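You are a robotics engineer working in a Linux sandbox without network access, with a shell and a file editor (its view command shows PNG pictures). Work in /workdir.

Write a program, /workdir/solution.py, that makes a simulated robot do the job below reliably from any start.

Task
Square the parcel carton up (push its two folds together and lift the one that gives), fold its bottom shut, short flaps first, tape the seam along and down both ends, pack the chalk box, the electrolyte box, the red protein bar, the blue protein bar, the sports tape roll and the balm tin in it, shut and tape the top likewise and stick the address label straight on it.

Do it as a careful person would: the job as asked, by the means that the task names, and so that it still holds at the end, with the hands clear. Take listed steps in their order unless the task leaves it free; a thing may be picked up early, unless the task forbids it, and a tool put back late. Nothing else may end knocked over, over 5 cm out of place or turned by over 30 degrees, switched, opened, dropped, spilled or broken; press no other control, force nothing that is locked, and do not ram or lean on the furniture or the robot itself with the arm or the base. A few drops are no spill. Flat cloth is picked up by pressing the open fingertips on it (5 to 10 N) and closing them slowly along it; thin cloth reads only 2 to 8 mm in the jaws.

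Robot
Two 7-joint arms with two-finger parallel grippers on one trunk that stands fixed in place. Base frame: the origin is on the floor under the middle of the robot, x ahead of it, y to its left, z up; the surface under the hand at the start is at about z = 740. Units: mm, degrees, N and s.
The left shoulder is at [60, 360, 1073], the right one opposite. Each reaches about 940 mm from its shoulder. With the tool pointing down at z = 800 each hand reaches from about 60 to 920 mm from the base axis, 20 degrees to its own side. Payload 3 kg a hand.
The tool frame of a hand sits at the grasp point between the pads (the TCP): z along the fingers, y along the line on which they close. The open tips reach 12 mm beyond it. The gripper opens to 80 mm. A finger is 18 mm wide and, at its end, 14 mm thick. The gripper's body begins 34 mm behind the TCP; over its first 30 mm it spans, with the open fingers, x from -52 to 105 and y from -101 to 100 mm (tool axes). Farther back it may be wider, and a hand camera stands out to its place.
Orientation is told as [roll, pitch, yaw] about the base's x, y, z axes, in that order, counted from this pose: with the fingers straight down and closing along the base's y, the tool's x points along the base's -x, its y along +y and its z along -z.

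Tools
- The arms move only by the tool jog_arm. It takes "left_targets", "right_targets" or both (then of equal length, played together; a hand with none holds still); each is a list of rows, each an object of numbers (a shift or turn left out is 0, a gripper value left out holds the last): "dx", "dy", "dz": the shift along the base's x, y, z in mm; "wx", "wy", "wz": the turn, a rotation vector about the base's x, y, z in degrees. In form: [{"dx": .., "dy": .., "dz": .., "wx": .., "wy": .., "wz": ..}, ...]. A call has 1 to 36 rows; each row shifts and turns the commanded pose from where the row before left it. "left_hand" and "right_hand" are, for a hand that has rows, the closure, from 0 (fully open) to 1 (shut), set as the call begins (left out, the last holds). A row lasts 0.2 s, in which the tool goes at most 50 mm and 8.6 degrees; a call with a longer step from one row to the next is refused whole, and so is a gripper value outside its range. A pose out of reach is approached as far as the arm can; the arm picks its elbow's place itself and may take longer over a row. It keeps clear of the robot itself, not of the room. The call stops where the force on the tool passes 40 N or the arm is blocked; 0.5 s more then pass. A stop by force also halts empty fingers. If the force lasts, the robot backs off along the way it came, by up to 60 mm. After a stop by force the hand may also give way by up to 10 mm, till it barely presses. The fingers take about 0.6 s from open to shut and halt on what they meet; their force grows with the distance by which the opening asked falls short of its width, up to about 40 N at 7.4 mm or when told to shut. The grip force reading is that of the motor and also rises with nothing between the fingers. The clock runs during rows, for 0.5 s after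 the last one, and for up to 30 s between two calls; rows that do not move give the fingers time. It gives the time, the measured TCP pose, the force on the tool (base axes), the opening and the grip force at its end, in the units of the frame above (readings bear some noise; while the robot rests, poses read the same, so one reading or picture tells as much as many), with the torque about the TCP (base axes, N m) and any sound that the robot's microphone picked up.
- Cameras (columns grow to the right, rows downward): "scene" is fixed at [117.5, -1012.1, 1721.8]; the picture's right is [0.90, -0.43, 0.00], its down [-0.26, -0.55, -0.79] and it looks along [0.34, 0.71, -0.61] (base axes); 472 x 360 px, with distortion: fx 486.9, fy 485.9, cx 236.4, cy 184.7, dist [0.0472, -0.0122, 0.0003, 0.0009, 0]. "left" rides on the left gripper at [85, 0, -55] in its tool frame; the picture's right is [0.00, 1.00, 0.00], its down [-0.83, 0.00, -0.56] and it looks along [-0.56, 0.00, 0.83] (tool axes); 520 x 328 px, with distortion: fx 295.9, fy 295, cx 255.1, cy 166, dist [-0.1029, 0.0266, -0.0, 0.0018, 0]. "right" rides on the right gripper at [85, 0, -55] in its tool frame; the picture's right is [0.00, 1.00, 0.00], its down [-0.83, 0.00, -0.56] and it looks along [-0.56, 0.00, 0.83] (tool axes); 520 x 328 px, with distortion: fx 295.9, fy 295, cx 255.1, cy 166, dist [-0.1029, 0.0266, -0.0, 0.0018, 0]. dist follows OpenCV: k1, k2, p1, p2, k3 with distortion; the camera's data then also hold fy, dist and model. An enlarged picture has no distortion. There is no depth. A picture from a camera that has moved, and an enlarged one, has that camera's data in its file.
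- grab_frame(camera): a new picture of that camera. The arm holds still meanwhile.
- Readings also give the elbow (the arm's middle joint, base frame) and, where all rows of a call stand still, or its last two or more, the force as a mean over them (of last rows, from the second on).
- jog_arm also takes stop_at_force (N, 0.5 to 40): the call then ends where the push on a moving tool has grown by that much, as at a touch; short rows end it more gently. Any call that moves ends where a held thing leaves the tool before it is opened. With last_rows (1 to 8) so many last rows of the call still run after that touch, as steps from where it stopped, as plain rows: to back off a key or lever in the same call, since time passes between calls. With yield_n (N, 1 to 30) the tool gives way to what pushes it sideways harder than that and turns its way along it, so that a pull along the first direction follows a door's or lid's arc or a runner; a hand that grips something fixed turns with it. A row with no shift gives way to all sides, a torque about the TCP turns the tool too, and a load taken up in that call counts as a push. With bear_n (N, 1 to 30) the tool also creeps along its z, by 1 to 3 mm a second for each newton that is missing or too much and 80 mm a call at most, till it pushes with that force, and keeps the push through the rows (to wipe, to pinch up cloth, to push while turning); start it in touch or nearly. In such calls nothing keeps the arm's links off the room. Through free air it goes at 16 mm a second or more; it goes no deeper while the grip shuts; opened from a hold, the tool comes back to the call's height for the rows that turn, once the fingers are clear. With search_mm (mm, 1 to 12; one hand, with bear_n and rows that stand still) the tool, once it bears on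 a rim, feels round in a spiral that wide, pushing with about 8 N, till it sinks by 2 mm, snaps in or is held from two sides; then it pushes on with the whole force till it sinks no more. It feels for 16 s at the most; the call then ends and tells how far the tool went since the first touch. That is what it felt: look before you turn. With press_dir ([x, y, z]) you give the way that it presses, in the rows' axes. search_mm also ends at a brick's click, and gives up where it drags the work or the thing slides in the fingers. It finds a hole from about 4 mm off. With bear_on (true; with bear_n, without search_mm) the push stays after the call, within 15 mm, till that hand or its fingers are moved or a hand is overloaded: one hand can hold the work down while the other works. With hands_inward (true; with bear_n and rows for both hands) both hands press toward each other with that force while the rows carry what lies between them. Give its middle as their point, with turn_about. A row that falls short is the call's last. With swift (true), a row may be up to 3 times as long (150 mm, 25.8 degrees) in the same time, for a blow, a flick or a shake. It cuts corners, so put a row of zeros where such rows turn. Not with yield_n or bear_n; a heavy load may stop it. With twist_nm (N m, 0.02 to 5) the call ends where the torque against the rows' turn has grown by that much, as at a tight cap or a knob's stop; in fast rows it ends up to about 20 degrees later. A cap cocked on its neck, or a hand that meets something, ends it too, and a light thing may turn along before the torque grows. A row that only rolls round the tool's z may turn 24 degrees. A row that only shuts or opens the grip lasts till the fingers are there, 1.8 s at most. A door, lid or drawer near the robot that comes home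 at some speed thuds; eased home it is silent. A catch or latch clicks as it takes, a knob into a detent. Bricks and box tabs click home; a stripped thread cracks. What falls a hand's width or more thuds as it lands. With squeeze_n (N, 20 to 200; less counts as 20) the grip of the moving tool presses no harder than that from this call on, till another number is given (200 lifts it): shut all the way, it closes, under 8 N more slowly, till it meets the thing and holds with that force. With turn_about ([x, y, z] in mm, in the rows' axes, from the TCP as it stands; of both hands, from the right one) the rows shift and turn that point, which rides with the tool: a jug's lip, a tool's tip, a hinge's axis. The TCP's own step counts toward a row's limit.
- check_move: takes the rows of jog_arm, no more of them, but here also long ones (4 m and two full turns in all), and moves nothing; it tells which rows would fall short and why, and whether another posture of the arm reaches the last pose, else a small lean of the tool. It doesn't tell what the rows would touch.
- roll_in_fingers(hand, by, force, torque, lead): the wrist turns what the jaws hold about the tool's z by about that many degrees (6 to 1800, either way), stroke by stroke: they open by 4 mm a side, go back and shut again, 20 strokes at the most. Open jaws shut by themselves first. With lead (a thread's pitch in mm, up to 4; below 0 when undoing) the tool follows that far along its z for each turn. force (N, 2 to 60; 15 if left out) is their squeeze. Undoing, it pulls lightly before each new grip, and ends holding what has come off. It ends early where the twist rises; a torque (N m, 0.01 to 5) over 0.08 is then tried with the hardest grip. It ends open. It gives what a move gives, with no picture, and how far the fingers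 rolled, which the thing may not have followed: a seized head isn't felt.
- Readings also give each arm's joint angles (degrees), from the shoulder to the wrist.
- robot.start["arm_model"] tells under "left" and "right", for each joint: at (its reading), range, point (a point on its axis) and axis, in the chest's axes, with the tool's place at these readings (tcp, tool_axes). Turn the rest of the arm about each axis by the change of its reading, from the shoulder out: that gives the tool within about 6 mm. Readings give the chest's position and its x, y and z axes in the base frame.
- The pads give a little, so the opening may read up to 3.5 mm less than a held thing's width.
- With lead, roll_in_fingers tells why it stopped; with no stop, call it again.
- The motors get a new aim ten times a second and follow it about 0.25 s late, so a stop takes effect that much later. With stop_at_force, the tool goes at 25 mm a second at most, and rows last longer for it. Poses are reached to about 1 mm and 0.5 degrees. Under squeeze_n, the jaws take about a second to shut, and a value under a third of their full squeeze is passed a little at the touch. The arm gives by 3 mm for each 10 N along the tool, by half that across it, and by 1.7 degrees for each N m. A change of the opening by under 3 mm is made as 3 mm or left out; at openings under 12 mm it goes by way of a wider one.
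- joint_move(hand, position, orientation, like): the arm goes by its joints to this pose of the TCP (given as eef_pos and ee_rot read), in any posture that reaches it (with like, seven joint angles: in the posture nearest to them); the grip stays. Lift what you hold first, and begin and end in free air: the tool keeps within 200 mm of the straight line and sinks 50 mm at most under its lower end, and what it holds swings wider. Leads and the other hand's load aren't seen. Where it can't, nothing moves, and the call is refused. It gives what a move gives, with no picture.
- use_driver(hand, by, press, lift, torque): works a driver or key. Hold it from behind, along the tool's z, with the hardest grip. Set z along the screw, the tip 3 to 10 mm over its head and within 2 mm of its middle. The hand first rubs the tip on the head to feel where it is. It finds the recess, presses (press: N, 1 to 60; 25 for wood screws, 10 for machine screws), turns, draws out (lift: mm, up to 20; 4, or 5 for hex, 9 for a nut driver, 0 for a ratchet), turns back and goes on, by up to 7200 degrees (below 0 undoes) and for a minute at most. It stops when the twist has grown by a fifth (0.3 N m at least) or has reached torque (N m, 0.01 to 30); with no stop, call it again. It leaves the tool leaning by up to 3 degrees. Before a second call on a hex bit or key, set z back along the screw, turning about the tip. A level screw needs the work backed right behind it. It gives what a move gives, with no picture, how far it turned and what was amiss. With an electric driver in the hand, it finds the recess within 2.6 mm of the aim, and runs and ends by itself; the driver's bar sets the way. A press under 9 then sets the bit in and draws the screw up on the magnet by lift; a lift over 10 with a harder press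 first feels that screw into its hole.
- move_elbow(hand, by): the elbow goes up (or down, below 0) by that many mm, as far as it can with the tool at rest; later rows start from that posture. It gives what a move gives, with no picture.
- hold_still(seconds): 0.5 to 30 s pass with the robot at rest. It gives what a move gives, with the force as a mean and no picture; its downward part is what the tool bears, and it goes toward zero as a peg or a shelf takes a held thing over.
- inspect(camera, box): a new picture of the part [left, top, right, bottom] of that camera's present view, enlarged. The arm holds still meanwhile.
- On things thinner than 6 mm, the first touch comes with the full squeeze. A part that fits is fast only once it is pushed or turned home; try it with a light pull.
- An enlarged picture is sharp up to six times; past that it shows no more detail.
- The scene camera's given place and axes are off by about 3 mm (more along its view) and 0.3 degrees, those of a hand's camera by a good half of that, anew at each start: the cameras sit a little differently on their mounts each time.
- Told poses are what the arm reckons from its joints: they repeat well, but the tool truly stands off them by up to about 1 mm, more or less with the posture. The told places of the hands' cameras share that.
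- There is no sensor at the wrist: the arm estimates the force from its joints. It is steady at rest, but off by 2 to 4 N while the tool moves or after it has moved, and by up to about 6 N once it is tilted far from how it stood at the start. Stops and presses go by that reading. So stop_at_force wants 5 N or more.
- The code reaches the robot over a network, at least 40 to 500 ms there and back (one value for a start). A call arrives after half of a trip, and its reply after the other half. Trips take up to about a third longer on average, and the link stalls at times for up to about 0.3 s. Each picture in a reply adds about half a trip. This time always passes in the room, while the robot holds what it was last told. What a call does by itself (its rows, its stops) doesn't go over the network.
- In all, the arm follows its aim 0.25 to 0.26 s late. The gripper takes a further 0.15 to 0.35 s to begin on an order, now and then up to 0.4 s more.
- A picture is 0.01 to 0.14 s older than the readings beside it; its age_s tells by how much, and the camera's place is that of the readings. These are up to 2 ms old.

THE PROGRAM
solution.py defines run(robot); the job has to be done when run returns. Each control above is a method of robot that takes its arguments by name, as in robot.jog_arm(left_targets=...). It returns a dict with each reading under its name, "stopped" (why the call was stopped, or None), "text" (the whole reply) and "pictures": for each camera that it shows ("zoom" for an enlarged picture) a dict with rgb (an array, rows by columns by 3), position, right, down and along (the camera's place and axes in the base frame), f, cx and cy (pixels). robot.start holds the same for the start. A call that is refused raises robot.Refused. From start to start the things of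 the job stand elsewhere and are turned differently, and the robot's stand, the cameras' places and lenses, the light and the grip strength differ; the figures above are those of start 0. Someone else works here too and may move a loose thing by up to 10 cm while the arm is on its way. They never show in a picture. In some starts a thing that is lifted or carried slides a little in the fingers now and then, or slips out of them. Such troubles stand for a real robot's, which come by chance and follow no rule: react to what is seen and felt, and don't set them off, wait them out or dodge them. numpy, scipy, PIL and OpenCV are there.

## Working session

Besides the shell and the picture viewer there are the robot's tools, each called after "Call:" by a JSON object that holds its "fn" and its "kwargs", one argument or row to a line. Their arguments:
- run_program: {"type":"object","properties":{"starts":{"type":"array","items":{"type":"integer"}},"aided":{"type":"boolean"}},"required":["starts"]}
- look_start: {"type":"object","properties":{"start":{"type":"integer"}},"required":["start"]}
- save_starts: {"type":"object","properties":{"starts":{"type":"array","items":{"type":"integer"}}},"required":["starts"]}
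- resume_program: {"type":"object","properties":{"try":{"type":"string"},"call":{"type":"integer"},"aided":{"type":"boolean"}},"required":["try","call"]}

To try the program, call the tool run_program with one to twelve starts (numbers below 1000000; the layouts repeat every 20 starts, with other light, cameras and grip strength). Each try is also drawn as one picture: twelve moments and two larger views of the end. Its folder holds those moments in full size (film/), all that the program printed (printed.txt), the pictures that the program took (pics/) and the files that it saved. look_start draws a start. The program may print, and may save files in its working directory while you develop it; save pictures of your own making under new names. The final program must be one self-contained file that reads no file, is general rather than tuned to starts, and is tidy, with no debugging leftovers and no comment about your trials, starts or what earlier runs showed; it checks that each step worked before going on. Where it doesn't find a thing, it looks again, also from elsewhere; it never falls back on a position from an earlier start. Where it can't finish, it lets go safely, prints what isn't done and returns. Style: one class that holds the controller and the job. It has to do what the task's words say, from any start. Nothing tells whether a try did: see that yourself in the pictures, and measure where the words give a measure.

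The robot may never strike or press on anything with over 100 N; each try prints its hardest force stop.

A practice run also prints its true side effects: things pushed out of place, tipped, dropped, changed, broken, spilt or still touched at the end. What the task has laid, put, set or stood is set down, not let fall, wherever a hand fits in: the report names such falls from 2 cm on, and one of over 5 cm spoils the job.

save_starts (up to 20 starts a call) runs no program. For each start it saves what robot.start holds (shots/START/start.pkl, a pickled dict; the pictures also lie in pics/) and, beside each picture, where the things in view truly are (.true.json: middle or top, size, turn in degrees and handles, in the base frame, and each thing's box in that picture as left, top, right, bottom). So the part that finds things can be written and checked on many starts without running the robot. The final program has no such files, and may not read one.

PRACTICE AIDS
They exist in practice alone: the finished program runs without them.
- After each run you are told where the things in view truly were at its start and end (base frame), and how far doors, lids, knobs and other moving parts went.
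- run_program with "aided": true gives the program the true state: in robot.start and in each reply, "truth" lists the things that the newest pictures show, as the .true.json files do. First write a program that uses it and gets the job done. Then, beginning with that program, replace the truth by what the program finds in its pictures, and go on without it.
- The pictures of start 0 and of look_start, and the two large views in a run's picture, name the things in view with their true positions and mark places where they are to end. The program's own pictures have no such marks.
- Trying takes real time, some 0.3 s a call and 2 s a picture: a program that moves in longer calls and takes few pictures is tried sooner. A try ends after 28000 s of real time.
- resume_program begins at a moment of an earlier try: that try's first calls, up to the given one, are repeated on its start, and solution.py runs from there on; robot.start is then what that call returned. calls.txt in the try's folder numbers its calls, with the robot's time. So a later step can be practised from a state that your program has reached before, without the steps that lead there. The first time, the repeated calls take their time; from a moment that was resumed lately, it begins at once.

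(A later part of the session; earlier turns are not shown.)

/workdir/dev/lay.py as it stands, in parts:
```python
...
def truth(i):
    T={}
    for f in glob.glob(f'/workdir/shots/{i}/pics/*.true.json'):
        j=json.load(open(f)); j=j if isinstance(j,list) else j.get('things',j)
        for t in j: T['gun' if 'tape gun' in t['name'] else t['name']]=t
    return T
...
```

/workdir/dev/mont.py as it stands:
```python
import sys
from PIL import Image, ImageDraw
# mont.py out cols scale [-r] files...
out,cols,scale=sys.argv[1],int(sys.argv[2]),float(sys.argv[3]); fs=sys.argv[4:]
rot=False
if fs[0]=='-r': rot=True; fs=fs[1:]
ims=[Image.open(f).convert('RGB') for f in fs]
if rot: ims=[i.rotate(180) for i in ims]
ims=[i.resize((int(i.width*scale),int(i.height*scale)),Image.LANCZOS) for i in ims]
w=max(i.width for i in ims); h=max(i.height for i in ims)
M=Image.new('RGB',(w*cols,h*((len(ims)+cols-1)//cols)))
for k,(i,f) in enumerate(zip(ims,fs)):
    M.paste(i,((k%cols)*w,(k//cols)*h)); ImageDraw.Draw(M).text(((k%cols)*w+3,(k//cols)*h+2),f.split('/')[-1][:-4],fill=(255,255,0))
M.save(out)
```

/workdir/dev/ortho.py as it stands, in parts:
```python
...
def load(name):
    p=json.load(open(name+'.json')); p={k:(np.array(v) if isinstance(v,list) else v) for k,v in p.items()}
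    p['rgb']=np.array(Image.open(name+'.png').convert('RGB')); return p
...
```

Call:
{"fn": "run_program", "kwargs": {
  "starts": [20,21,22,23,24,25,26,27,28,29],
  "aided": true
}}

```text
start 20: the program ran to its end; ended at 8 s after 6 calls; force stops 0; side effects: none; picture: runs/060_start20/film.png
truly, at the start (base frame, mm): parcel carton middle [511.0, 104.0, 742.0], turned -73.0 degrees; chalk box middle [691.0, 191.0, 757.0], turned -91.0 degrees; parcel carton inside top [469.0, 90.0, 828.0], turned -73.0 degrees; electrolyte box middle [543.0, 334.0, 753.0], turned 51.0 degrees; red protein bar middle [706.0, 300.0, 749.0], turned -167.0 degrees; blue protein bar middle [786.0, 417.0, 749.0], turned -5.0 degrees; sports tape roll middle [580.0, 469.0, 752.0], turned 17.0 degrees; balm tin middle [642.0, 392.0, 751.0], turned 94.0 degrees; address label middle [665.0, -468.0, 815.0], turned -75.0 degrees; parcel carton back bottom flap middle [472.0, -86.0, 752.0], turned to 0.0 degrees (shut 90.0, open 0.0); parcel carton right bottom flap middle [486.0, -119.0, 745.0], turned to -0.0 degrees (shut 90.0, open 0.0); parcel carton front bottom flap middle [422.0, 76.0, 742.0], turned to 0.0 degrees (shut 90.0, open 0.0); parcel carton back wall middle [562.0, -59.0, 752.0], turned to 178.0 degrees (shut 90.0, open 0.0); parcel carton left bottom flap middle [415.0, 110.0, 749.0], turned to 0.0 degrees (shut 90.0, open 0.0); parcel carton right wall middle [572.0, -92.0, 745.0], turned to 2.0 degrees (shut 90.0, open 0.0); parcel carton left wall middle [501.0, 137.0, 749.0], turned to 2.0 degrees (shut 90.0, open 0.0)
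truly, at the end (base frame, mm): parcel carton middle [511.0, 104.0, 742.0], turned -73.0 degrees; chalk box middle [691.0, 191.0, 757.0], turned -91.0 degrees; parcel carton inside top [469.0, 90.0, 828.0], turned -73.0 degrees; electrolyte box middle [543.0, 334.0, 753.0], turned 51.0 degrees; red protein bar middle [706.0, 300.0, 749.0], turned -167.0 degrees; blue protein bar middle [786.0, 417.0, 749.0], turned -5.0 degrees; sports tape roll middle [580.0, 469.0, 752.0], turned 17.0 degrees; balm tin middle [642.0, 392.0, 751.0], turned 94.0 degrees; address label middle [665.0, -468.0, 815.0], turned -75.0 degrees; parcel carton back wall middle [562.0, -59.0, 752.0], turned to 178.0 degrees (shut 90.0, open 0.0); parcel carton back bottom flap middle [472.0, -86.0, 752.0], turned to 0.0 degrees (shut 90.0, open 0.0); parcel carton right bottom flap middle [486.0, -119.0, 745.0], turned to -0.0 degrees (shut 90.0, open 0.0); parcel carton right wall middle [572.0, -92.0, 745.0], turned to 2.0 degrees (shut 90.0, open 0.0); parcel carton back top flap middle [651.0, -31.0, 752.0], turned to 0.0 degrees (shut 90.0, open 0.0); parcel carton front bottom flap middle [422.0, 76.0, 742.0], turned to 0.0 degrees (shut 90.0, open 0.0); parcel carton left bottom flap middle [415.0, 110.0, 749.0], turned to 0.0 degrees (shut 90.0, open 0.0)
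truly, parts that move: parcel carton back bottom flap turns from 90 (shut) to 0 (open) degrees: 0 at the start, 0 to 0 on the way, 0 at the end; parcel carton right bottom flap turns from 90 (shut) to 0 (open) degrees: -0 at the start, -0 to -0 on the way, -0 at the end; parcel carton front bottom flap turns from 90 (shut) to 0 (open) degrees: 0 at the start, 0 to 0 on the way, 0 at the end; parcel carton back wall turns from 90 (shut) to 0 (open) degrees: 178 at the start, 178 to 178 on the way, 178 at the end; parcel carton left bottom flap turns from 90 (shut) to 0 (open) degrees: 0 at the start, 0 to 0 on the way, 0 at the end; parcel carton right wall turns from 90 (shut) to 0 (open) degrees: 2 at the start, 2 to 2 on the way, 2 at the end; parcel carton left wall turns from 90 (shut) to 0 (open) degrees: 2 at the start, 2 to 2 on the way, 2 at the end; parcel carton back top flap turns from 90 (shut) to 0 (open) degrees: 0 at the start, 0 to 0 on the way, 0 at the end

start 21: the program ran to its end; ended at 7 s after 6 calls; force stops 0; side effects: none; picture: runs/060_start21/film.png
truly, at the start (base frame, mm): parcel carton middle [546.0, 3.0, 742.0], turned -90.0 degrees; chalk box middle [511.0, 180.0, 757.0], turned -9.0 degrees; parcel carton inside top [501.0, 3.0, 828.0], turned -90.0 degrees; electrolyte box middle [708.0, 193.0, 753.0], turned 92.0 degrees; red protein bar middle [404.0, 189.0, 749.0], turned 68.0 degrees; blue protein bar middle [753.0, 55.0, 749.0], turned 24.0 degrees; sports tape roll middle [513.0, 303.0, 752.0], turned 113.0 degrees; balm tin middle [510.0, 398.0, 751.0], turned 117.0 degrees; address label middle [661.0, -542.0, 815.0], turned -101.0 degrees; parcel carton back top flap middle [639.0, -167.0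, 752.0], turned to 0.0 degrees (shut 90.0, open 0.0); parcel carton back wall middle [545.0, -167.0, 752.0], turned to 178.0 degrees (shut 90.0, open 0.0); red tape gun middle [530.0, -363.0, 769.0], turned -13.0 degrees; leaflet middle [919.0, -65.0, 873.0], turned -90.0 degrees; parcel carton back bottom flap middle [451.0, -166.0, 752.0], turned to 0.0 degrees (shut 90.0, open 0.0); parcel carton right bottom flap middle [455.0, -202.0, 745.0], turned to -0.0 degrees (shut 90.0, open 0.0); parcel carton front top flap middle [639.0, 3.0, 742.0], turned to 0.0 degrees (shut 90.0, open 0.0)
truly, at the end (base frame, mm): parcel carton middle [546.0, 3.0, 742.0], turned -90.0 degrees; chalk box middle [511.0, 180.0, 757.0], turned -9.0 degrees; parcel carton inside top [501.0, 3.0, 828.0], turned -90.0 degrees; electrolyte box middle [708.0, 193.0, 753.0], turned 92.0 degrees; red protein bar middle [404.0, 189.0, 749.0], turned 68.0 degrees; blue protein bar middle [753.0, 55.0, 749.0], turned 24.0 degrees; sports tape roll middle [513.0, 303.0, 752.0], turned 113.0 degrees; balm tin middle [510.0, 398.0, 751.0], turned 117.0 degrees; address label middle [661.0, -542.0, 815.0], turned -101.0 degrees; parcel carton left wall middle [546.0, 38.0, 749.0], turned to 2.0 degrees (shut 90.0, open 0.0); parcel carton left bottom flap middle [456.0, 39.0, 749.0], turned to 0.0 degrees (shut 90.0, open 0.0); parcel carton front bottom flap middle [452.0, 3.0, 742.0], turned to 0.0 degrees (shut 90.0, open 0.0); parcel carton back wall middle [545.0, -167.0, 752.0], turned to 178.0 degrees (shut 90.0, open 0.0); parcel carton back bottom flap middle [451.0, -166.0, 752.0], turned to 0.0 degrees (shut 90.0, open 0.0); parcel carton left top flap middle [636.0, 38.0, 749.0],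 turned to 0.0 degrees (shut 90.0, open 0.0); parcel carton front top flap middle [639.0, 3.0, 742.0], turned to 0.0 degrees (shut 90.0, open 0.0)
truly, parts that move: parcel carton back top flap turns from 90 (shut) to 0 (open) degrees: 0 at the start, 0 to 0 on the way, 0 at the end; parcel carton back wall turns from 90 (shut) to 0 (open) degrees: 178 at the start, 178 to 178 on the way, 178 at the end; parcel carton back bottom flap turns from 90 (shut) to 0 (open) degrees: 0 at the start, 0 to 0 on the way, 0 at the end; parcel carton right bottom flap turns from 90 (shut) to 0 (open) degrees: -0 at the start, -0 to -0 on the way, -0 at the end; parcel carton front top flap turns from 90 (shut) to 0 (open) degrees: 0 at the start, 0 to 0 on the way, 0 at the end; parcel carton left wall turns from 90 (shut) to 0 (open) degrees: 2 at the start, 2 to 2 on the way, 2 at the end; parcel carton left bottom flap turns from 90 (shut) to 0 (open) degrees: 0 at the start, 0 to 0 on the way, 0 at the end; parcel carton front bottom flap turns from 90 (shut) to 0 (open) degrees: 0 at the start, 0 to 0 on the way, 0 at the end

start 22: the program ran to its end; ended at 9 s after 6 calls; force stops 0; side effects: none; picture: runs/060_start22/film.png
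truly, at the start (base frame, mm): parcel carton middle [638.0, 65.0, 742.0], turned -90.0 degrees; chalk box middle [781.0, 230.0, 757.0], turned -137.0 degrees; parcel carton inside top [593.0, 65.0, 828.0], turned -90.0 degrees; electrolyte box middle [664.0, 394.0, 753.0], turned -116.0 degrees; red protein bar middle [500.0, 233.0, 749.0], turned -135.0 degrees; blue protein bar middle [462.0, 345.0, 749.0], turned 85.0 degrees; sports tape roll middle [777.0, 352.0, 752.0], turned -139.0 degrees; balm tin middle [608.0, 276.0, 751.0], turned 174.0 degrees; address label middle [713.0, -465.0, 815.0], turned -90.0 degrees; parcel carton back bottom flap middle [544.0, -105.0, 752.0], turned to 0.0 degrees (shut 90.0, open 0.0); parcel carton right bottom flap middle [548.0, -140.0, 745.0], turned to -0.0 degrees (shut 90.0, open 0.0); parcel carton back wall middle [638.0, -105.0, 752.0], turned to 178.0 degrees (shut 90.0, open 0.0); parcel carton right wall middle [638.0, -140.0, 745.0], turned to 2.0 degrees (shut 90.0, open 0.0); parcel carton front bottom flap middle [544.0, 65.0, 742.0], turned to 0.0 degrees (shut 90.0, open 0.0); parcel carton left bottom flap middle [548.0, 100.0, 749.0], turned to 0.0 degrees (shut 90.0, open 0.0); parcel carton back top flap middle [732.0, -105.0, 752.0], turned to 0.0 degrees (shut 90.0, open 0.0)
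truly, at the end (base frame, mm): parcel carton middle [638.0, 65.0, 742.0], turned -90.0 degrees; chalk box middle [781.0, 230.0, 757.0], turned -137.0 degrees; parcel carton inside top [593.0, 65.0, 828.0], turned -90.0 degrees; electrolyte box middle [664.0, 394.0, 753.0], turned -116.0 degrees; red protein bar middle [500.0, 233.0, 749.0], turned -135.0 degrees; blue protein bar middle [462.0, 345.0, 749.0], turned 85.0 degrees; sports tape roll middle [777.0, 352.0, 752.0], turned -139.0 degrees; balm tin middle [608.0, 276.0, 751.0], turned 174.0 degrees; address label middle [713.0, -465.0, 815.0], turned -90.0 degrees; parcel carton back bottom flap middle [544.0, -105.0, 752.0], turned to 0.0 degrees (shut 90.0, open 0.0); parcel carton right bottom flap middle [548.0, -140.0, 745.0], turned to -0.0 degrees (shut 90.0, open 0.0); parcel carton front bottom flap middle [544.0, 65.0, 742.0], turned to 0.0 degrees (shut 90.0, open 0.0); parcel carton back wall middle [638.0, -105.0, 752.0], turned to 178.0 degrees (shut 90.0, open 0.0); parcel carton left bottom flap middle [548.0, 100.0, 749.0], turned to 0.0 degrees (shut 90.0, open 0.0); parcel carton right wall middle [638.0, -140.0, 745.0], turned to 2.0 degrees (shut 90.0, open 0.0); parcel carton left wall middle [638.0, 100.0, 749.0], turned to 2.0 degrees (shut 90.0, open 0.0)
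truly, parts that move: parcel carton back bottom flap turns from 90 (shut) to 0 (open) degrees: 0 at the start, 0 to 0 on the way, 0 at the end; parcel carton right bottom flap turns from 90 (shut) to 0 (open) degrees: -0 at the start, -0 to -0 on the way, -0 at the end; parcel carton back wall turns from 90 (shut) to 0 (open) degrees: 178 at the start, 178 to 178 on the way, 178 at the end; parcel carton right wall turns from 90 (shut) to 0 (open) degrees: 2 at the start, 2 to 2 on the way, 2 at the end; parcel carton front bottom flap turns from 90 (shut) to 0 (open) degrees: 0 at the start, 0 to 0 on the way, 0 at the end; parcel carton left bottom flap turns from 90 (shut) to 0 (open) degrees: 0 at the start, 0 to 0 on the way, 0 at the end; parcel carton back top flap turns from 90 (shut) to 0 (open) degrees: 0 at the start, 0 to 0 on the way, 0 at the end; parcel carton left wall turns from 90 (shut) to 0 (open) degrees: 2 at the start, 2 to 2 on the way, 2 at the end

start 23: the program ran to its end; ended at 5 s after 6 calls; force stops 0; side effects: none; picture: runs/060_start23/film.png
truly, at the start (base frame, mm): parcel carton middle [602.0, 20.0, 742.0], turned -81.0 degrees; chalk box middle [758.0, 235.0, 757.0], turned 157.0 degrees; parcel carton inside top [558.0, 13.0, 828.0], turned -81.0 degrees; electrolyte box middle [404.0, 171.0, 753.0], turned -87.0 degrees; red protein bar middle [363.0, 53.0, 749.0], turned -101.0 degrees; blue protein bar middle [512.0, 212.0, 749.0], turned 79.0 degrees; sports tape roll middle [477.0, 374.0, 752.0], turned 87.0 degrees; balm tin middle [560.0, 391.0, 751.0], turned 105.0 degrees; address label middle [640.0, -514.0, 815.0], turned -85.0 degrees; parcel carton back wall middle [628.0, -148.0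, 752.0], turned to 178.0 degrees (shut 90.0, open 0.0); parcel carton back top flap middle [721.0, -134.0, 752.0], turned to 0.0 degrees (shut 90.0, open 0.0); leaflet middle [878.0, -144.0, 873.0], turned -84.0 degrees; parcel carton right top flap middle [722.0, -169.0, 745.0], turned to -0.0 degrees (shut 90.0, open 0.0); parcel carton back bottom flap middle [535.0, -162.0, 752.0], turned to 0.0 degrees (shut 90.0, open 0.0); parcel carton right bottom flap middle [544.0, -196.0, 745.0], turned to -0.0 degrees (shut 90.0, open 0.0); parcel carton front top flap middle [695.0, 34.0, 742.0], turned to 0.0 degrees (shut 90.0, open 0.0)
truly, at the end (base frame, mm): parcel carton middle [602.0, 20.0, 742.0], turned -81.0 degrees; chalk box middle [758.0, 235.0, 757.0], turned 157.0 degrees; parcel carton inside top [558.0, 13.0, 828.0], turned -81.0 degrees; electrolyte box middle [404.0, 171.0, 753.0], turned -87.0 degrees; red protein bar middle [363.0, 53.0, 749.0], turned -101.0 degrees; blue protein bar middle [512.0, 212.0, 749.0], turned 79.0 degrees; sports tape roll middle [477.0, 374.0, 752.0], turned 87.0 degrees; balm tin middle [560.0, 391.0, 751.0], turned 105.0 degrees; address label middle [640.0, -514.0, 815.0], turned -85.0 degrees; parcel carton left bottom flap middle [508.0, 41.0, 749.0], turned to 0.0 degrees (shut 90.0, open 0.0); parcel carton front bottom flap middle [509.0, 6.0, 742.0], turned to 0.0 degrees (shut 90.0, open 0.0); parcel carton back bottom flap middle [535.0, -162.0, 752.0], turned to 0.0 degrees (shut 90.0, open 0.0); parcel carton left wall middle [596.0, 55.0, 749.0], turned to 2.0 degrees (shut 90.0, open 0.0); parcel carton back wall middle [628.0, -148.0, 752.0], turned to 178.0 degrees (shut 90.0, open 0.0); parcel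 carton right bottom flap middle [544.0, -196.0, 745.0], turned to -0.0 degrees (shut 90.0, open 0.0); parcel carton left top flap middle [685.0, 68.0, 749.0], turned to 0.0 degrees (shut 90.0, open 0.0)
truly, parts that move: parcel carton back wall turns from 90 (shut) to 0 (open) degrees: 178 at the start, 178 to 178 on the way, 178 at the end; parcel carton back top flap turns from 90 (shut) to 0 (open) degrees: 0 at the start, 0 to 0 on the way, 0 at the end; parcel carton right top flap turns from 90 (shut) to 0 (open) degrees: -0 at the start, -0 to -0 on the way, -0 at the end; parcel carton back bottom flap turns from 90 (shut) to 0 (open) degrees: 0 at the start, 0 to 0 on the way, 0 at the end; parcel carton right bottom flap turns from 90 (shut) to 0 (open) degrees: -0 at the start, -0 to -0 on the way, -0 at the end; parcel carton front top flap turns from 90 (shut) to 0 (open) degrees: 0 at the start, 0 to 0 on the way, 0 at the end; parcel carton left bottom flap turns from 90 (shut) to 0 (open) degrees: 0 at the start, 0 to 0 on the way, 0 at the end; parcel carton front bottom flap turns from 90 (shut) to 0 (open) degrees: 0 at the start, 0 to 0 on the way, 0 at the end

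start 24: the program ran to its end; ended at 9 s after 6 calls; force stops 0; side effects: none; picture: runs/060_start24/film.png
truly, at the start (base frame, mm): parcel carton middle [488.0, 65.0, 742.0], turned -90.0 degrees; chalk box middle [519.0, 475.0, 757.0], turned 150.0 degrees; parcel carton inside top [443.0, 65.0, 828.0], turned -90.0 degrees; electrolyte box middle [626.0, 402.0, 753.0], turned -99.0 degrees; red protein bar middle [570.0, 239.0, 749.0], turned -102.0 degrees; blue protein bar middle [410.0, 431.0, 749.0], turned -109.0 degrees; sports tape roll middle [677.0, 268.0, 752.0], turned -38.0 degrees; balm tin middle [513.0, 369.0, 751.0], turned -104.0 degrees; address label middle [563.0, -465.0, 815.0], turned -90.0 degrees; parcel carton back top flap middle [582.0, -105.0, 752.0], turned to 0.0 degrees (shut 90.0, open 0.0); parcel carton back wall middle [488.0, -105.0, 752.0], turned to 178.0 degrees (shut 90.0, open 0.0); parcel carton front top flap middle [582.0, 65.0, 742.0], turned to 0.0 degrees (shut 90.0, open 0.0); parcel carton left top flap middle [578.0, 100.0, 749.0], turned to 0.0 degrees (shut 90.0, open 0.0); parcel carton left wall middle [488.0, 100.0, 749.0], turned to 2.0 degrees (shut 90.0, open 0.0); parcel carton right wall middle [488.0, -140.0, 745.0], turned to 2.0 degrees (shut 90.0, open 0.0); parcel carton back bottom flap middle [394.0, -105.0, 752.0], turned to 0.0 degrees (shut 90.0, open 0.0)
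truly, at the end (base frame, mm): parcel carton middle [488.0, 65.0, 742.0], turned -90.0 degrees; chalk box middle [519.0, 475.0, 757.0], turned 150.0 degrees; parcel carton inside top [443.0, 65.0, 828.0], turned -90.0 degrees; electrolyte box middle [626.0, 402.0, 753.0], turned -99.0 degrees; red protein bar middle [570.0, 239.0, 749.0], turned -102.0 degrees; blue protein bar middle [410.0, 431.0, 749.0], turned -109.0 degrees; sports tape roll middle [677.0, 268.0, 752.0], turned -38.0 degrees; balm tin middle [513.0, 369.0, 751.0], turned -104.0 degrees; address label middle [563.0, -465.0, 815.0], turned -90.0 degrees; parcel carton back wall middle [488.0, -105.0, 752.0], turned to 178.0 degrees (shut 90.0, open 0.0); parcel carton back top flap middle [582.0, -105.0, 752.0], turned to 0.0 degrees (shut 90.0, open 0.0); parcel carton right wall middle [488.0, -140.0, 745.0], turned to 2.0 degrees (shut 90.0, open 0.0); parcel carton back bottom flap middle [394.0, -105.0, 752.0], turned to 0.0 degrees (shut 90.0, open 0.0); parcel carton left wall middle [488.0, 100.0, 749.0], turned to 2.0 degrees (shut 90.0, open 0.0); parcel carton front top flap middle [582.0, 65.0, 742.0], turned to 0.0 degrees (shut 90.0, open 0.0); parcel carton left top flap middle [578.0, 100.0, 749.0], turned to 0.0 degrees (shut 90.0, open 0.0)
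truly, parts that move: parcel carton back top flap turns from 90 (shut) to 0 (open) degrees: 0 at the start, 0 to 0 on the way, 0 at the end; parcel carton back wall turns from 90 (shut) to 0 (open) degrees: 178 at the start, 178 to 178 on the way, 178 at the end; parcel carton front top flap turns from 90 (shut) to 0 (open) degrees: 0 at the start, 0 to 0 on the way, 0 at the end; parcel carton left top flap turns from 90 (shut) to 0 (open) degrees: 0 at the start, 0 to 0 on the way, 0 at the end; parcel carton left wall turns from 90 (shut) to 0 (open) degrees: 2 at the start, 2 to 2 on the way, 2 at the end; parcel carton right wall turns from 90 (shut) to 0 (open) degrees: 2 at the start, 2 to 2 on the way, 2 at the end; parcel carton back bottom flap turns from 90 (shut) to 0 (open) degrees: 0 at the start, 0 to 0 on the way, 0 at the end; parcel carton right top flap turns from 90 (shut) to 0 (open) degrees: -0 at the start, -0 to -0 on the way, -0 at the end

start 25: the program ran to its end; ended at 8 s after 6 calls; force stops 0; side effects: none; picture: runs/060_start25/film.png
truly, at the start (base frame, mm): parcel carton middle [620.0, 30.0, 742.0], turned -96.0 degrees; chalk box middle [808.0, 213.0, 757.0], turned 80.0 degrees; parcel carton inside top [575.0, 35.0, 828.0], turned -96.0 degrees; electrolyte box middle [537.0, 422.0, 753.0], turned -69.0 degrees; red protein bar middle [535.0, 228.0, 749.0], turned 115.0 degrees; blue protein bar middle [708.0, 267.0, 749.0], turned -101.0 degrees; sports tape roll middle [645.0, 424.0, 752.0], turned -83.0 degrees; balm tin middle [726.0, 390.0, 751.0], turned 159.0 degrees; address label middle [633.0, -514.0, 815.0], turned -107.0 degrees; parcel carton back bottom flap middle [508.0,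 -129.0, 752.0], turned to 0.0 degrees (shut 90.0, open 0.0); parcel carton front bottom flap middle [526.0, 40.0, 742.0], turned to 0.0 degrees (shut 90.0, open 0.0); parcel carton left bottom flap middle [534.0, 74.0, 749.0], turned to 0.0 degrees (shut 90.0, open 0.0); parcel carton back wall middle [602.0, -139.0, 752.0], turned to 178.0 degrees (shut 90.0, open 0.0); parcel carton left wall middle [623.0, 65.0, 749.0], turned to 2.0 degrees (shut 90.0, open 0.0); parcel carton back top flap middle [695.0, -149.0, 752.0], turned to 0.0 degrees (shut 90.0, open 0.0); parcel carton front top flap middle [713.0, 20.0, 742.0], turned to 0.0 degrees (shut 90.0, open 0.0)
truly, at the end (base frame, mm): parcel carton middle [620.0, 30.0, 742.0], turned -96.0 degrees; chalk box middle [808.0, 213.0, 757.0], turned 80.0 degrees; parcel carton inside top [575.0, 35.0, 828.0], turned -96.0 degrees; electrolyte box middle [537.0, 422.0, 753.0], turned -69.0 degrees; red protein bar middle [535.0, 228.0, 749.0], turned 115.0 degrees; blue protein bar middle [708.0, 267.0, 749.0], turned -101.0 degrees; sports tape roll middle [645.0, 424.0, 752.0], turned -83.0 degrees; balm tin middle [726.0, 390.0, 751.0], turned 159.0 degrees; address label middle [633.0, -514.0, 815.0], turned -107.0 degrees; parcel carton back bottom flap middle [508.0, -129.0, 752.0], turned to 0.0 degrees (shut 90.0, open 0.0); parcel carton front bottom flap middle [526.0, 40.0, 742.0], turned to 0.0 degrees (shut 90.0, open 0.0); parcel carton left bottom flap middle [534.0, 74.0, 749.0], turned to 0.0 degrees (shut 90.0, open 0.0); parcel carton back wall middle [602.0, -139.0, 752.0], turned to 178.0 degrees (shut 90.0, open 0.0); parcel carton left wall middle [623.0, 65.0, 749.0], turned to 2.0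 degrees (shut 90.0, open 0.0)
truly, parts that move: parcel carton back bottom flap turns from 90 (shut) to 0 (open) degrees: 0 at the start, 0 to 0 on the way, 0 at the end; parcel carton front bottom flap turns from 90 (shut) to 0 (open) degrees: 0 at the start, 0 to 0 on the way, 0 at the end; parcel carton left bottom flap turns from 90 (shut) to 0 (open) degrees: 0 at the start, 0 to 0 on the way, 0 at the end; parcel carton back wall turns from 90 (shut) to 0 (open) degrees: 178 at the start, 178 to 178 on the way, 178 at the end; parcel carton left wall turns from 90 (shut) to 0 (open) degrees: 2 at the start, 2 to 2 on the way, 2 at the end; parcel carton back top flap turns from 90 (shut) to 0 (open) degrees: 0 at the start, 0 to 0 on the way, 0 at the end; parcel carton front top flap turns from 90 (shut) to 0 (open) degrees: 0 at the start, 0 to 0 on the way, 0 at the end; parcel carton right bottom flap turns from 90 (shut) to 0 (open) degrees: -0 at the start, -0 to -0 on the way, -0 at the end

start 26: the program ran to its end; ended at 6 s after 6 calls; force stops 0; side effects: none; picture: runs/060_start26/film.png
truly, at the start (base frame, mm): parcel carton middle [438.0, 65.0, 742.0], turned -90.0 degrees; chalk box middle [661.0, 186.0, 757.0], turned 110.0 degrees; parcel carton inside top [393.0, 65.0, 828.0], turned -90.0 degrees; electrolyte box middle [588.0, 417.0, 753.0], turned 66.0 degrees; red protein bar middle [304.0, 367.0, 749.0], turned 71.0 degrees; blue protein bar middle [439.0, 227.0, 749.0], turned 19.0 degrees; sports tape roll middle [598.0, 275.0, 752.0], turned 23.0 degrees; balm tin middle [440.0, 392.0, 751.0], turned -114.0 degrees; address label middle [513.0, -465.0, 815.0], turned -90.0 degrees; parcel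 carton back top flap middle [532.0, -105.0, 752.0], turned to 0.0 degrees (shut 90.0, open 0.0); parcel carton front top flap middle [532.0, 65.0, 742.0], turned to 0.0 degrees (shut 90.0, open 0.0); parcel carton left top flap middle [528.0, 100.0, 749.0], turned to 0.0 degrees (shut 90.0, open 0.0); parcel carton back wall middle [438.0, -105.0, 752.0], turned to 178.0 degrees (shut 90.0, open 0.0); parcel carton left wall middle [438.0, 100.0, 749.0], turned to 2.0 degrees (shut 90.0, open 0.0); leaflet middle [807.0, -25.0, 873.0], turned -90.0 degrees; parcel carton back bottom flap middle [344.0, -105.0, 752.0], turned to 0.0 degrees (shut 90.0, open 0.0)
truly, at the end (base frame, mm): parcel carton middle [438.0, 65.0, 742.0], turned -90.0 degrees; chalk box middle [661.0, 186.0, 757.0], turned 110.0 degrees; parcel carton inside top [393.0, 65.0, 828.0], turned -90.0 degrees; electrolyte box middle [588.0, 417.0, 753.0], turned 66.0 degrees; red protein bar middle [304.0, 367.0, 749.0], turned 71.0 degrees; blue protein bar middle [439.0, 227.0, 749.0], turned 19.0 degrees; sports tape roll middle [598.0, 275.0, 752.0], turned 23.0 degrees; balm tin middle [440.0, 392.0, 751.0], turned -114.0 degrees; address label middle [513.0, -465.0, 815.0], turned -90.0 degrees; parcel carton back top flap middle [532.0, -105.0, 752.0], turned to 0.0 degrees (shut 90.0, open 0.0); parcel carton back wall middle [438.0, -105.0, 752.0], turned to 178.0 degrees (shut 90.0, open 0.0); parcel carton front top flap middle [532.0, 65.0, 742.0], turned to 0.0 degrees (shut 90.0, open 0.0); parcel carton left top flap middle [528.0, 100.0, 749.0], turned to 0.0 degrees (shut 90.0, open 0.0); parcel carton left wall middle [438.0, 100.0, 749.0], turned to 2.0 degrees (shut 90.0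, open 0.0); parcel carton back bottom flap middle [344.0, -105.0, 752.0], turned to 0.0 degrees (shut 90.0, open 0.0); leaflet middle [807.0, -25.0, 873.0], turned -90.0 degrees
truly, parts that move: parcel carton back top flap turns from 90 (shut) to 0 (open) degrees: 0 at the start, 0 to 0 on the way, 0 at the end; parcel carton front top flap turns from 90 (shut) to 0 (open) degrees: 0 at the start, 0 to 0 on the way, 0 at the end; parcel carton left top flap turns from 90 (shut) to 0 (open) degrees: 0 at the start, 0 to 0 on the way, 0 at the end; parcel carton back wall turns from 90 (shut) to 0 (open) degrees: 178 at the start, 178 to 178 on the way, 178 at the end; parcel carton left wall turns from 90 (shut) to 0 (open) degrees: 2 at the start, 2 to 2 on the way, 2 at the end; parcel carton back bottom flap turns from 90 (shut) to 0 (open) degrees: 0 at the start, 0 to 0 on the way, 0 at the end; parcel carton right top flap turns from 90 (shut) to 0 (open) degrees: -0 at the start, -0 to -0 on the way, -0 at the end; parcel carton right wall turns from 90 (shut) to 0 (open) degrees: 2 at the start, 2 to 2 on the way, 2 at the end

start 27: the program ran to its end; ended at 8 s after 6 calls; force stops 0; side effects: none; picture: runs/060_start27/film.png
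truly, at the start (base frame, mm): parcel carton middle [456.0, 113.0, 742.0], turned -87.0 degrees; chalk box middle [623.0, 224.0, 757.0], turned 122.0 degrees; parcel carton inside top [411.0, 110.0, 828.0], turned -87.0 degrees; electrolyte box middle [390.0, 329.0, 753.0], turned 46.0 degrees; red protein bar middle [302.0, 433.0, 749.0], turned 143.0 degrees; blue protein bar middle [395.0, 511.0, 749.0], turned -84.0 degrees; sports tape roll middle [633.0, 379.0, 752.0], turned -94.0 degrees; balm tin middle [520.0, 412.0, 751.0], turned -19.0 degrees; address label middle [458.0, -406.0, 815.0], turned -94.0 degrees; parcel carton back top flap middle [558.0, -52.0, 752.0], turned to 0.0 degrees (shut 90.0, open 0.0); parcel carton back wall middle [465.0, -57.0, 752.0], turned to 178.0 degrees (shut 90.0, open 0.0); parcel carton right wall middle [467.0, -92.0, 745.0], turned to 2.0 degrees (shut 90.0, open 0.0); parcel carton front top flap middle [549.0, 118.0, 742.0], turned to 0.0 degrees (shut 90.0, open 0.0); parcel carton left top flap middle [544.0, 152.0, 749.0], turned to 0.0 degrees (shut 90.0, open 0.0); parcel carton back bottom flap middle [371.0, -62.0, 752.0], turned to 0.0 degrees (shut 90.0, open 0.0); parcel carton left wall middle [454.0, 148.0, 749.0], turned to 2.0 degrees (shut 90.0, open 0.0)
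truly, at the end (base frame, mm): parcel carton middle [456.0, 113.0, 742.0], turned -87.0 degrees; chalk box middle [623.0, 224.0, 757.0], turned 122.0 degrees; parcel carton inside top [411.0, 110.0, 828.0], turned -87.0 degrees; electrolyte box middle [390.0, 329.0, 753.0], turned 46.0 degrees; red protein bar middle [302.0, 433.0, 749.0], turned 143.0 degrees; blue protein bar middle [395.0, 511.0, 749.0], turned -84.0 degrees; sports tape roll middle [633.0, 379.0, 752.0], turned -94.0 degrees; balm tin middle [520.0, 412.0, 751.0], turned -19.0 degrees; address label middle [458.0, -406.0, 815.0], turned -94.0 degrees; parcel carton back wall middle [465.0, -57.0, 752.0], turned to 178.0 degrees (shut 90.0, open 0.0); parcel carton back top flap middle [558.0, -52.0, 752.0], turned to 0.0 degrees (shut 90.0, open 0.0); parcel carton right wall middle [467.0, -92.0, 745.0], turned to 2.0 degrees (shut 90.0, open 0.0); parcel carton back bottom flap middle [371.0, -62.0, 752.0], turned to 0.0 degrees (shut 90.0, open 0.0); parcel carton right bottom flap middle [377.0, -97.0, 745.0], turned to -0.0 degrees (shut 90.0, open 0.0); red tape gun middle [474.0, -247.0, 769.0], turned -1.0 degrees; parcel carton front top flap middle [549.0, 118.0, 742.0], turned to 0.0 degrees (shut 90.0, open 0.0)
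truly, parts that move: parcel carton back top flap turns from 90 (shut) to 0 (open) degrees: 0 at the start, 0 to 0 on the way, 0 at the end; parcel carton back wall turns from 90 (shut) to 0 (open) degrees: 178 at the start, 178 to 178 on the way, 178 at the end; parcel carton right wall turns from 90 (shut) to 0 (open) degrees: 2 at the start, 2 to 2 on the way, 2 at the end; parcel carton front top flap turns from 90 (shut) to 0 (open) degrees: 0 at the start, 0 to 0 on the way, 0 at the end; parcel carton left top flap turns from 90 (shut) to 0 (open) degrees: 0 at the start, 0 to 0 on the way, 0 at the end; parcel carton back bottom flap turns from 90 (shut) to 0 (open) degrees: 0 at the start, 0 to 0 on the way, 0 at the end; parcel carton left wall turns from 90 (shut) to 0 (open) degrees: 2 at the start, 2 to 2 on the way, 2 at the end; parcel carton right top flap turns from 90 (shut) to 0 (open) degrees: -0 at the start, -0 to -0 on the way, -0 at the end

start 28: the program ran to its end; ended at 9 s after 6 calls; force stops 0; side effects: none; picture: runs/060_start28/film.png
truly, at the start (base frame, mm): parcel carton middle [661.0, 30.0, 742.0], turned -117.0 degrees; chalk box middle [561.0, 460.0, 757.0], turned -175.0 degrees; parcel carton inside top [621.0, 51.0, 828.0], turned -117.0 degrees; electrolyte box middle [722.0, 310.0, 753.0], turned 175.0 degrees; red protein bar middle [549.0, 341.0, 749.0], turned 23.0 degrees; blue protein bar middle [822.0, 171.0, 749.0], turned -81.0 degrees; sports tape roll middle [732.0, 475.0, 752.0], turned 108.0 degrees; balm tin middle [500.0, 251.0, 751.0], turned -15.0 degrees; address label middle [794.0, -465.0, 815.0], turned -93.0 degrees; parcel carton back bottom flap middle [500.0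, -78.0, 752.0], turned to 0.0 degrees (shut 90.0, open 0.0); parcel carton right bottom flap middle [488.0, -112.0, 745.0], turned to -0.0 degrees (shut 90.0, open 0.0); parcel carton back wall middle [584.0, -121.0, 752.0], turned to 178.0 degrees (shut 90.0, open 0.0); parcel carton right wall middle [568.0, -152.0, 745.0], turned to 2.0 degrees (shut 90.0, open 0.0); parcel carton front bottom flap middle [577.0, 73.0, 742.0], turned to 0.0 degrees (shut 90.0, open 0.0); parcel carton back top flap middle [668.0, -163.0, 752.0], turned to 0.0 degrees (shut 90.0, open 0.0); parcel carton right top flap middle [648.0, -193.0, 745.0], turned to -0.0 degrees (shut 90.0, open 0.0)
truly, at the end (base frame, mm): chalk box middle [561.0, 460.0, 757.0], turned -175.0 degrees; parcel carton inside top [621.0, 51.0, 828.0], turned -117.0 degrees; electrolyte box middle [722.0, 310.0, 753.0], turned 175.0 degrees; red protein bar middle [549.0, 341.0, 749.0], turned 23.0 degrees; blue protein bar middle [822.0, 171.0, 749.0], turned -81.0 degrees; sports tape roll middle [732.0, 475.0, 752.0], turned 108.0 degrees; balm tin middle [500.0, 251.0, 751.0], turned -15.0 degrees; address label middle [794.0, -465.0, 815.0], turned -93.0 degrees; parcel carton back bottom flap middle [500.0, -78.0, 752.0], turned to 0.0 degrees (shut 90.0, open 0.0); parcel carton right bottom flap middle [488.0, -112.0, 745.0], turned to -0.0 degrees (shut 90.0, open 0.0); parcel carton back wall middle [584.0, -121.0, 752.0], turned to 178.0 degrees (shut 90.0, open 0.0); parcel carton right wall middle [568.0, -152.0, 745.0], turned to 2.0 degrees (shut 90.0, open 0.0); parcel carton front bottom flap middle [577.0, 73.0, 742.0], turned to 0.0 degrees (shut 90.0, open 0.0); parcel carton left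 bottom flap middle [597.0, 103.0, 749.0], turned to 0.0 degrees (shut 90.0, open 0.0); parcel carton left wall middle [677.0, 62.0, 749.0], turned to 2.0 degrees (shut 90.0, open 0.0); parcel carton back top flap middle [668.0, -163.0, 752.0], turned to 0.0 degrees (shut 90.0, open 0.0)
truly, parts that move: parcel carton back bottom flap turns from 90 (shut) to 0 (open) degrees: 0 at the start, 0 to 0 on the way, 0 at the end; parcel carton right bottom flap turns from 90 (shut) to 0 (open) degrees: -0 at the start, -0 to -0 on the way, -0 at the end; parcel carton back wall turns from 90 (shut) to 0 (open) degrees: 178 at the start, 178 to 178 on the way, 178 at the end; parcel carton right wall turns from 90 (shut) to 0 (open) degrees: 2 at the start, 2 to 2 on the way, 2 at the end; parcel carton front bottom flap turns from 90 (shut) to 0 (open) degrees: 0 at the start, 0 to 0 on the way, 0 at the end; parcel carton back top flap turns from 90 (shut) to 0 (open) degrees: 0 at the start, 0 to 0 on the way, 0 at the end; parcel carton right top flap turns from 90 (shut) to 0 (open) degrees: -0 at the start, -0 to -0 on the way, -0 at the end; parcel carton left bottom flap turns from 90 (shut) to 0 (open) degrees: 0 at the start, 0 to 0 on the way, 0 at the end

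start 29: the program ran to its end; ended at 9 s after 6 calls; force stops 0; side effects: none; picture: runs/060_start29/film.png
truly, at the start (base frame, mm): parcel carton middle [438.0, 115.0, 742.0], turned -90.0 degrees; chalk box middle [640.0, 169.0, 757.0], turned 108.0 degrees; parcel carton inside top [393.0, 115.0, 828.0], turned -90.0 degrees; electrolyte box middle [589.0, 455.0, 753.0], turned 145.0 degrees; red protein bar middle [308.0, 375.0, 749.0], turned 122.0 degrees; blue protein bar middle [417.0, 302.0, 749.0], turned -99.0 degrees; sports tape roll middle [390.0, 461.0, 752.0], turned 96.0 degrees; balm tin middle [529.0, 316.0, 751.0], turned -11.0 degrees; address label middle [513.0, -415.0, 815.0], turned -90.0 degrees; leaflet middle [807.0, 25.0, 873.0], turned -90.0 degrees; parcel carton back top flap middle [532.0, -55.0, 752.0], turned to 0.0 degrees (shut 90.0, open 0.0); parcel carton front top flap middle [532.0, 115.0, 742.0], turned to 0.0 degrees (shut 90.0, open 0.0); parcel carton left top flap middle [528.0, 150.0, 749.0], turned to 0.0 degrees (shut 90.0, open 0.0); parcel carton back wall middle [438.0, -55.0, 752.0], turned to 178.0 degrees (shut 90.0, open 0.0); parcel carton right wall middle [438.0, -90.0, 745.0], turned to 2.0 degrees (shut 90.0, open 0.0); parcel carton left wall middle [438.0, 150.0, 749.0], turned to 2.0 degrees (shut 90.0, open 0.0)
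truly, at the end (base frame, mm): parcel carton middle [438.0, 115.0, 742.0], turned -90.0 degrees; chalk box middle [640.0, 169.0, 757.0], turned 108.0 degrees; parcel carton inside top [393.0, 115.0, 828.0], turned -90.0 degrees; electrolyte box middle [589.0, 455.0, 753.0], turned 145.0 degrees; red protein bar middle [308.0, 375.0, 749.0], turned 122.0 degrees; blue protein bar middle [417.0, 302.0, 749.0], turned -99.0 degrees; sports tape roll middle [390.0, 461.0, 752.0], turned 96.0 degrees; balm tin middle [529.0, 316.0, 751.0], turned -11.0 degrees; address label middle [513.0, -415.0, 815.0], turned -90.0 degrees; parcel carton back top flap middle [532.0, -55.0, 752.0], turned to 0.0 degrees (shut 90.0, open 0.0); parcel carton back wall middle [438.0, -55.0, 752.0], turned to 178.0 degrees (shut 90.0, open 0.0); parcel carton right wall middle [438.0, -90.0, 745.0], turned to 2.0 degrees (shut 90.0, open 0.0); parcel carton back bottom flap middle [344.0, -55.0, 752.0], turned to 0.0 degrees (shut 90.0, open 0.0); parcel carton front top flap middle [532.0, 115.0, 742.0], turned to 0.0 degrees (shut 90.0, open 0.0); parcel carton right bottom flap middle [348.0, -90.0, 745.0], turned to -0.0 degrees (shut 90.0, open 0.0); red tape gun middle [437.0, -256.0, 769.0], turned 2.0 degrees
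truly, parts that move: parcel carton back top flap turns from 90 (shut) to 0 (open) degrees: 0 at the start, 0 to 0 on the way, 0 at the end; parcel carton front top flap turns from 90 (shut) to 0 (open) degrees: 0 at the start, 0 to 0 on the way, 0 at the end; parcel carton left top flap turns from 90 (shut) to 0 (open) degrees: 0 at the start, 0 to 0 on the way, 0 at the end; parcel carton back wall turns from 90 (shut) to 0 (open) degrees: 178 at the start, 178 to 178 on the way, 178 at the end; parcel carton right wall turns from 90 (shut) to 0 (open) degrees: 2 at the start, 2 to 2 on the way, 2 at the end; parcel carton left wall turns from 90 (shut) to 0 (open) degrees: 2 at the start, 2 to 2 on the way, 2 at the end; parcel carton right top flap turns from 90 (shut) to 0 (open) degrees: -0 at the start, -0 to -0 on the way, -0 at the end; parcel carton back bottom flap turns from 90 (shut) to 0 (open) degrees: 0 at the start, 0 to 0 on the way, 0 at the end
```

```bash
cd /workdir
python3 dev/mont.py /tmp/m.png 3 1 runs/060_start{20,23,27}/{items,tools,flat}.png runs/060_start28/{items,tools,flat}.png; python3 - <<'E'
import json,glob
for d in sorted(glob.glob('runs/060_*')):
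    T=json.load(open(d+'/truth.json'))
    print(d[-2:],{n:(t['centre'][:2],t['yaw']) for n,t in T.items() if n in('red tape gun','address label','label feeder','leaflet')}, [n for n in T if 'parcel' not in n][9:])
E
```

```text
20 {'address label': ([665.0, -468.0], -75.0), 'label feeder': ([690.0, -461.0], -75.0), 'red tape gun': ([627.0, -262.0], -17.0)} []
21 {'address label': ([661.0, -542.0], -101.0), 'red tape gun': ([530.0, -363.0], -13.0), 'leaflet': ([919.0, -65.0], -90.0)} []
22 {'address label': ([713.0, -465.0], -90.0), 'red tape gun': ([637.0, -306.0], 2.0)} []
23 {'address label': ([640.0, -514.0], -85.0), 'leaflet': ([878.0, -144.0], -84.0), 'red tape gun': ([586.0, -333.0], -7.0), 'label feeder': ([666.0, -512.0], -85.0)} ['label feeder']
24 {'address label': ([563.0, -465.0], -90.0), 'label feeder': ([589.0, -465.0], -90.0), 'red tape gun': ([487.0, -306.0], 2.0)} []
25 {'address label': ([633.0, -514.0], -107.0), 'label feeder': ([658.0, -522.0], -107.0), 'red tape gun': ([683.0, -349.0], 0.0)} []
26 {'address label': ([513.0, -465.0], -90.0), 'leaflet': ([807.0, -25.0], -90.0), 'label feeder': ([539.0, -465.0], -90.0), 'red tape gun': ([437.0, -306.0], 2.0)} ['red tape gun']
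27 {'address label': ([458.0, -406.0], -94.0), 'label feeder': ([484.0, -408.0], -94.0), 'red tape gun': ([474.0, -247.0], -1.0)} []
28 {'address label': ([794.0, -465.0], -93.0)} []
29 {'address label': ([513.0, -415.0], -90.0), 'leaflet': ([807.0, 25.0], -90.0), 'label feeder': ([539.0, -415.0], -90.0), 'red tape gun': ([437.0, -256.0], 2.0)} ['red tape gun']
```

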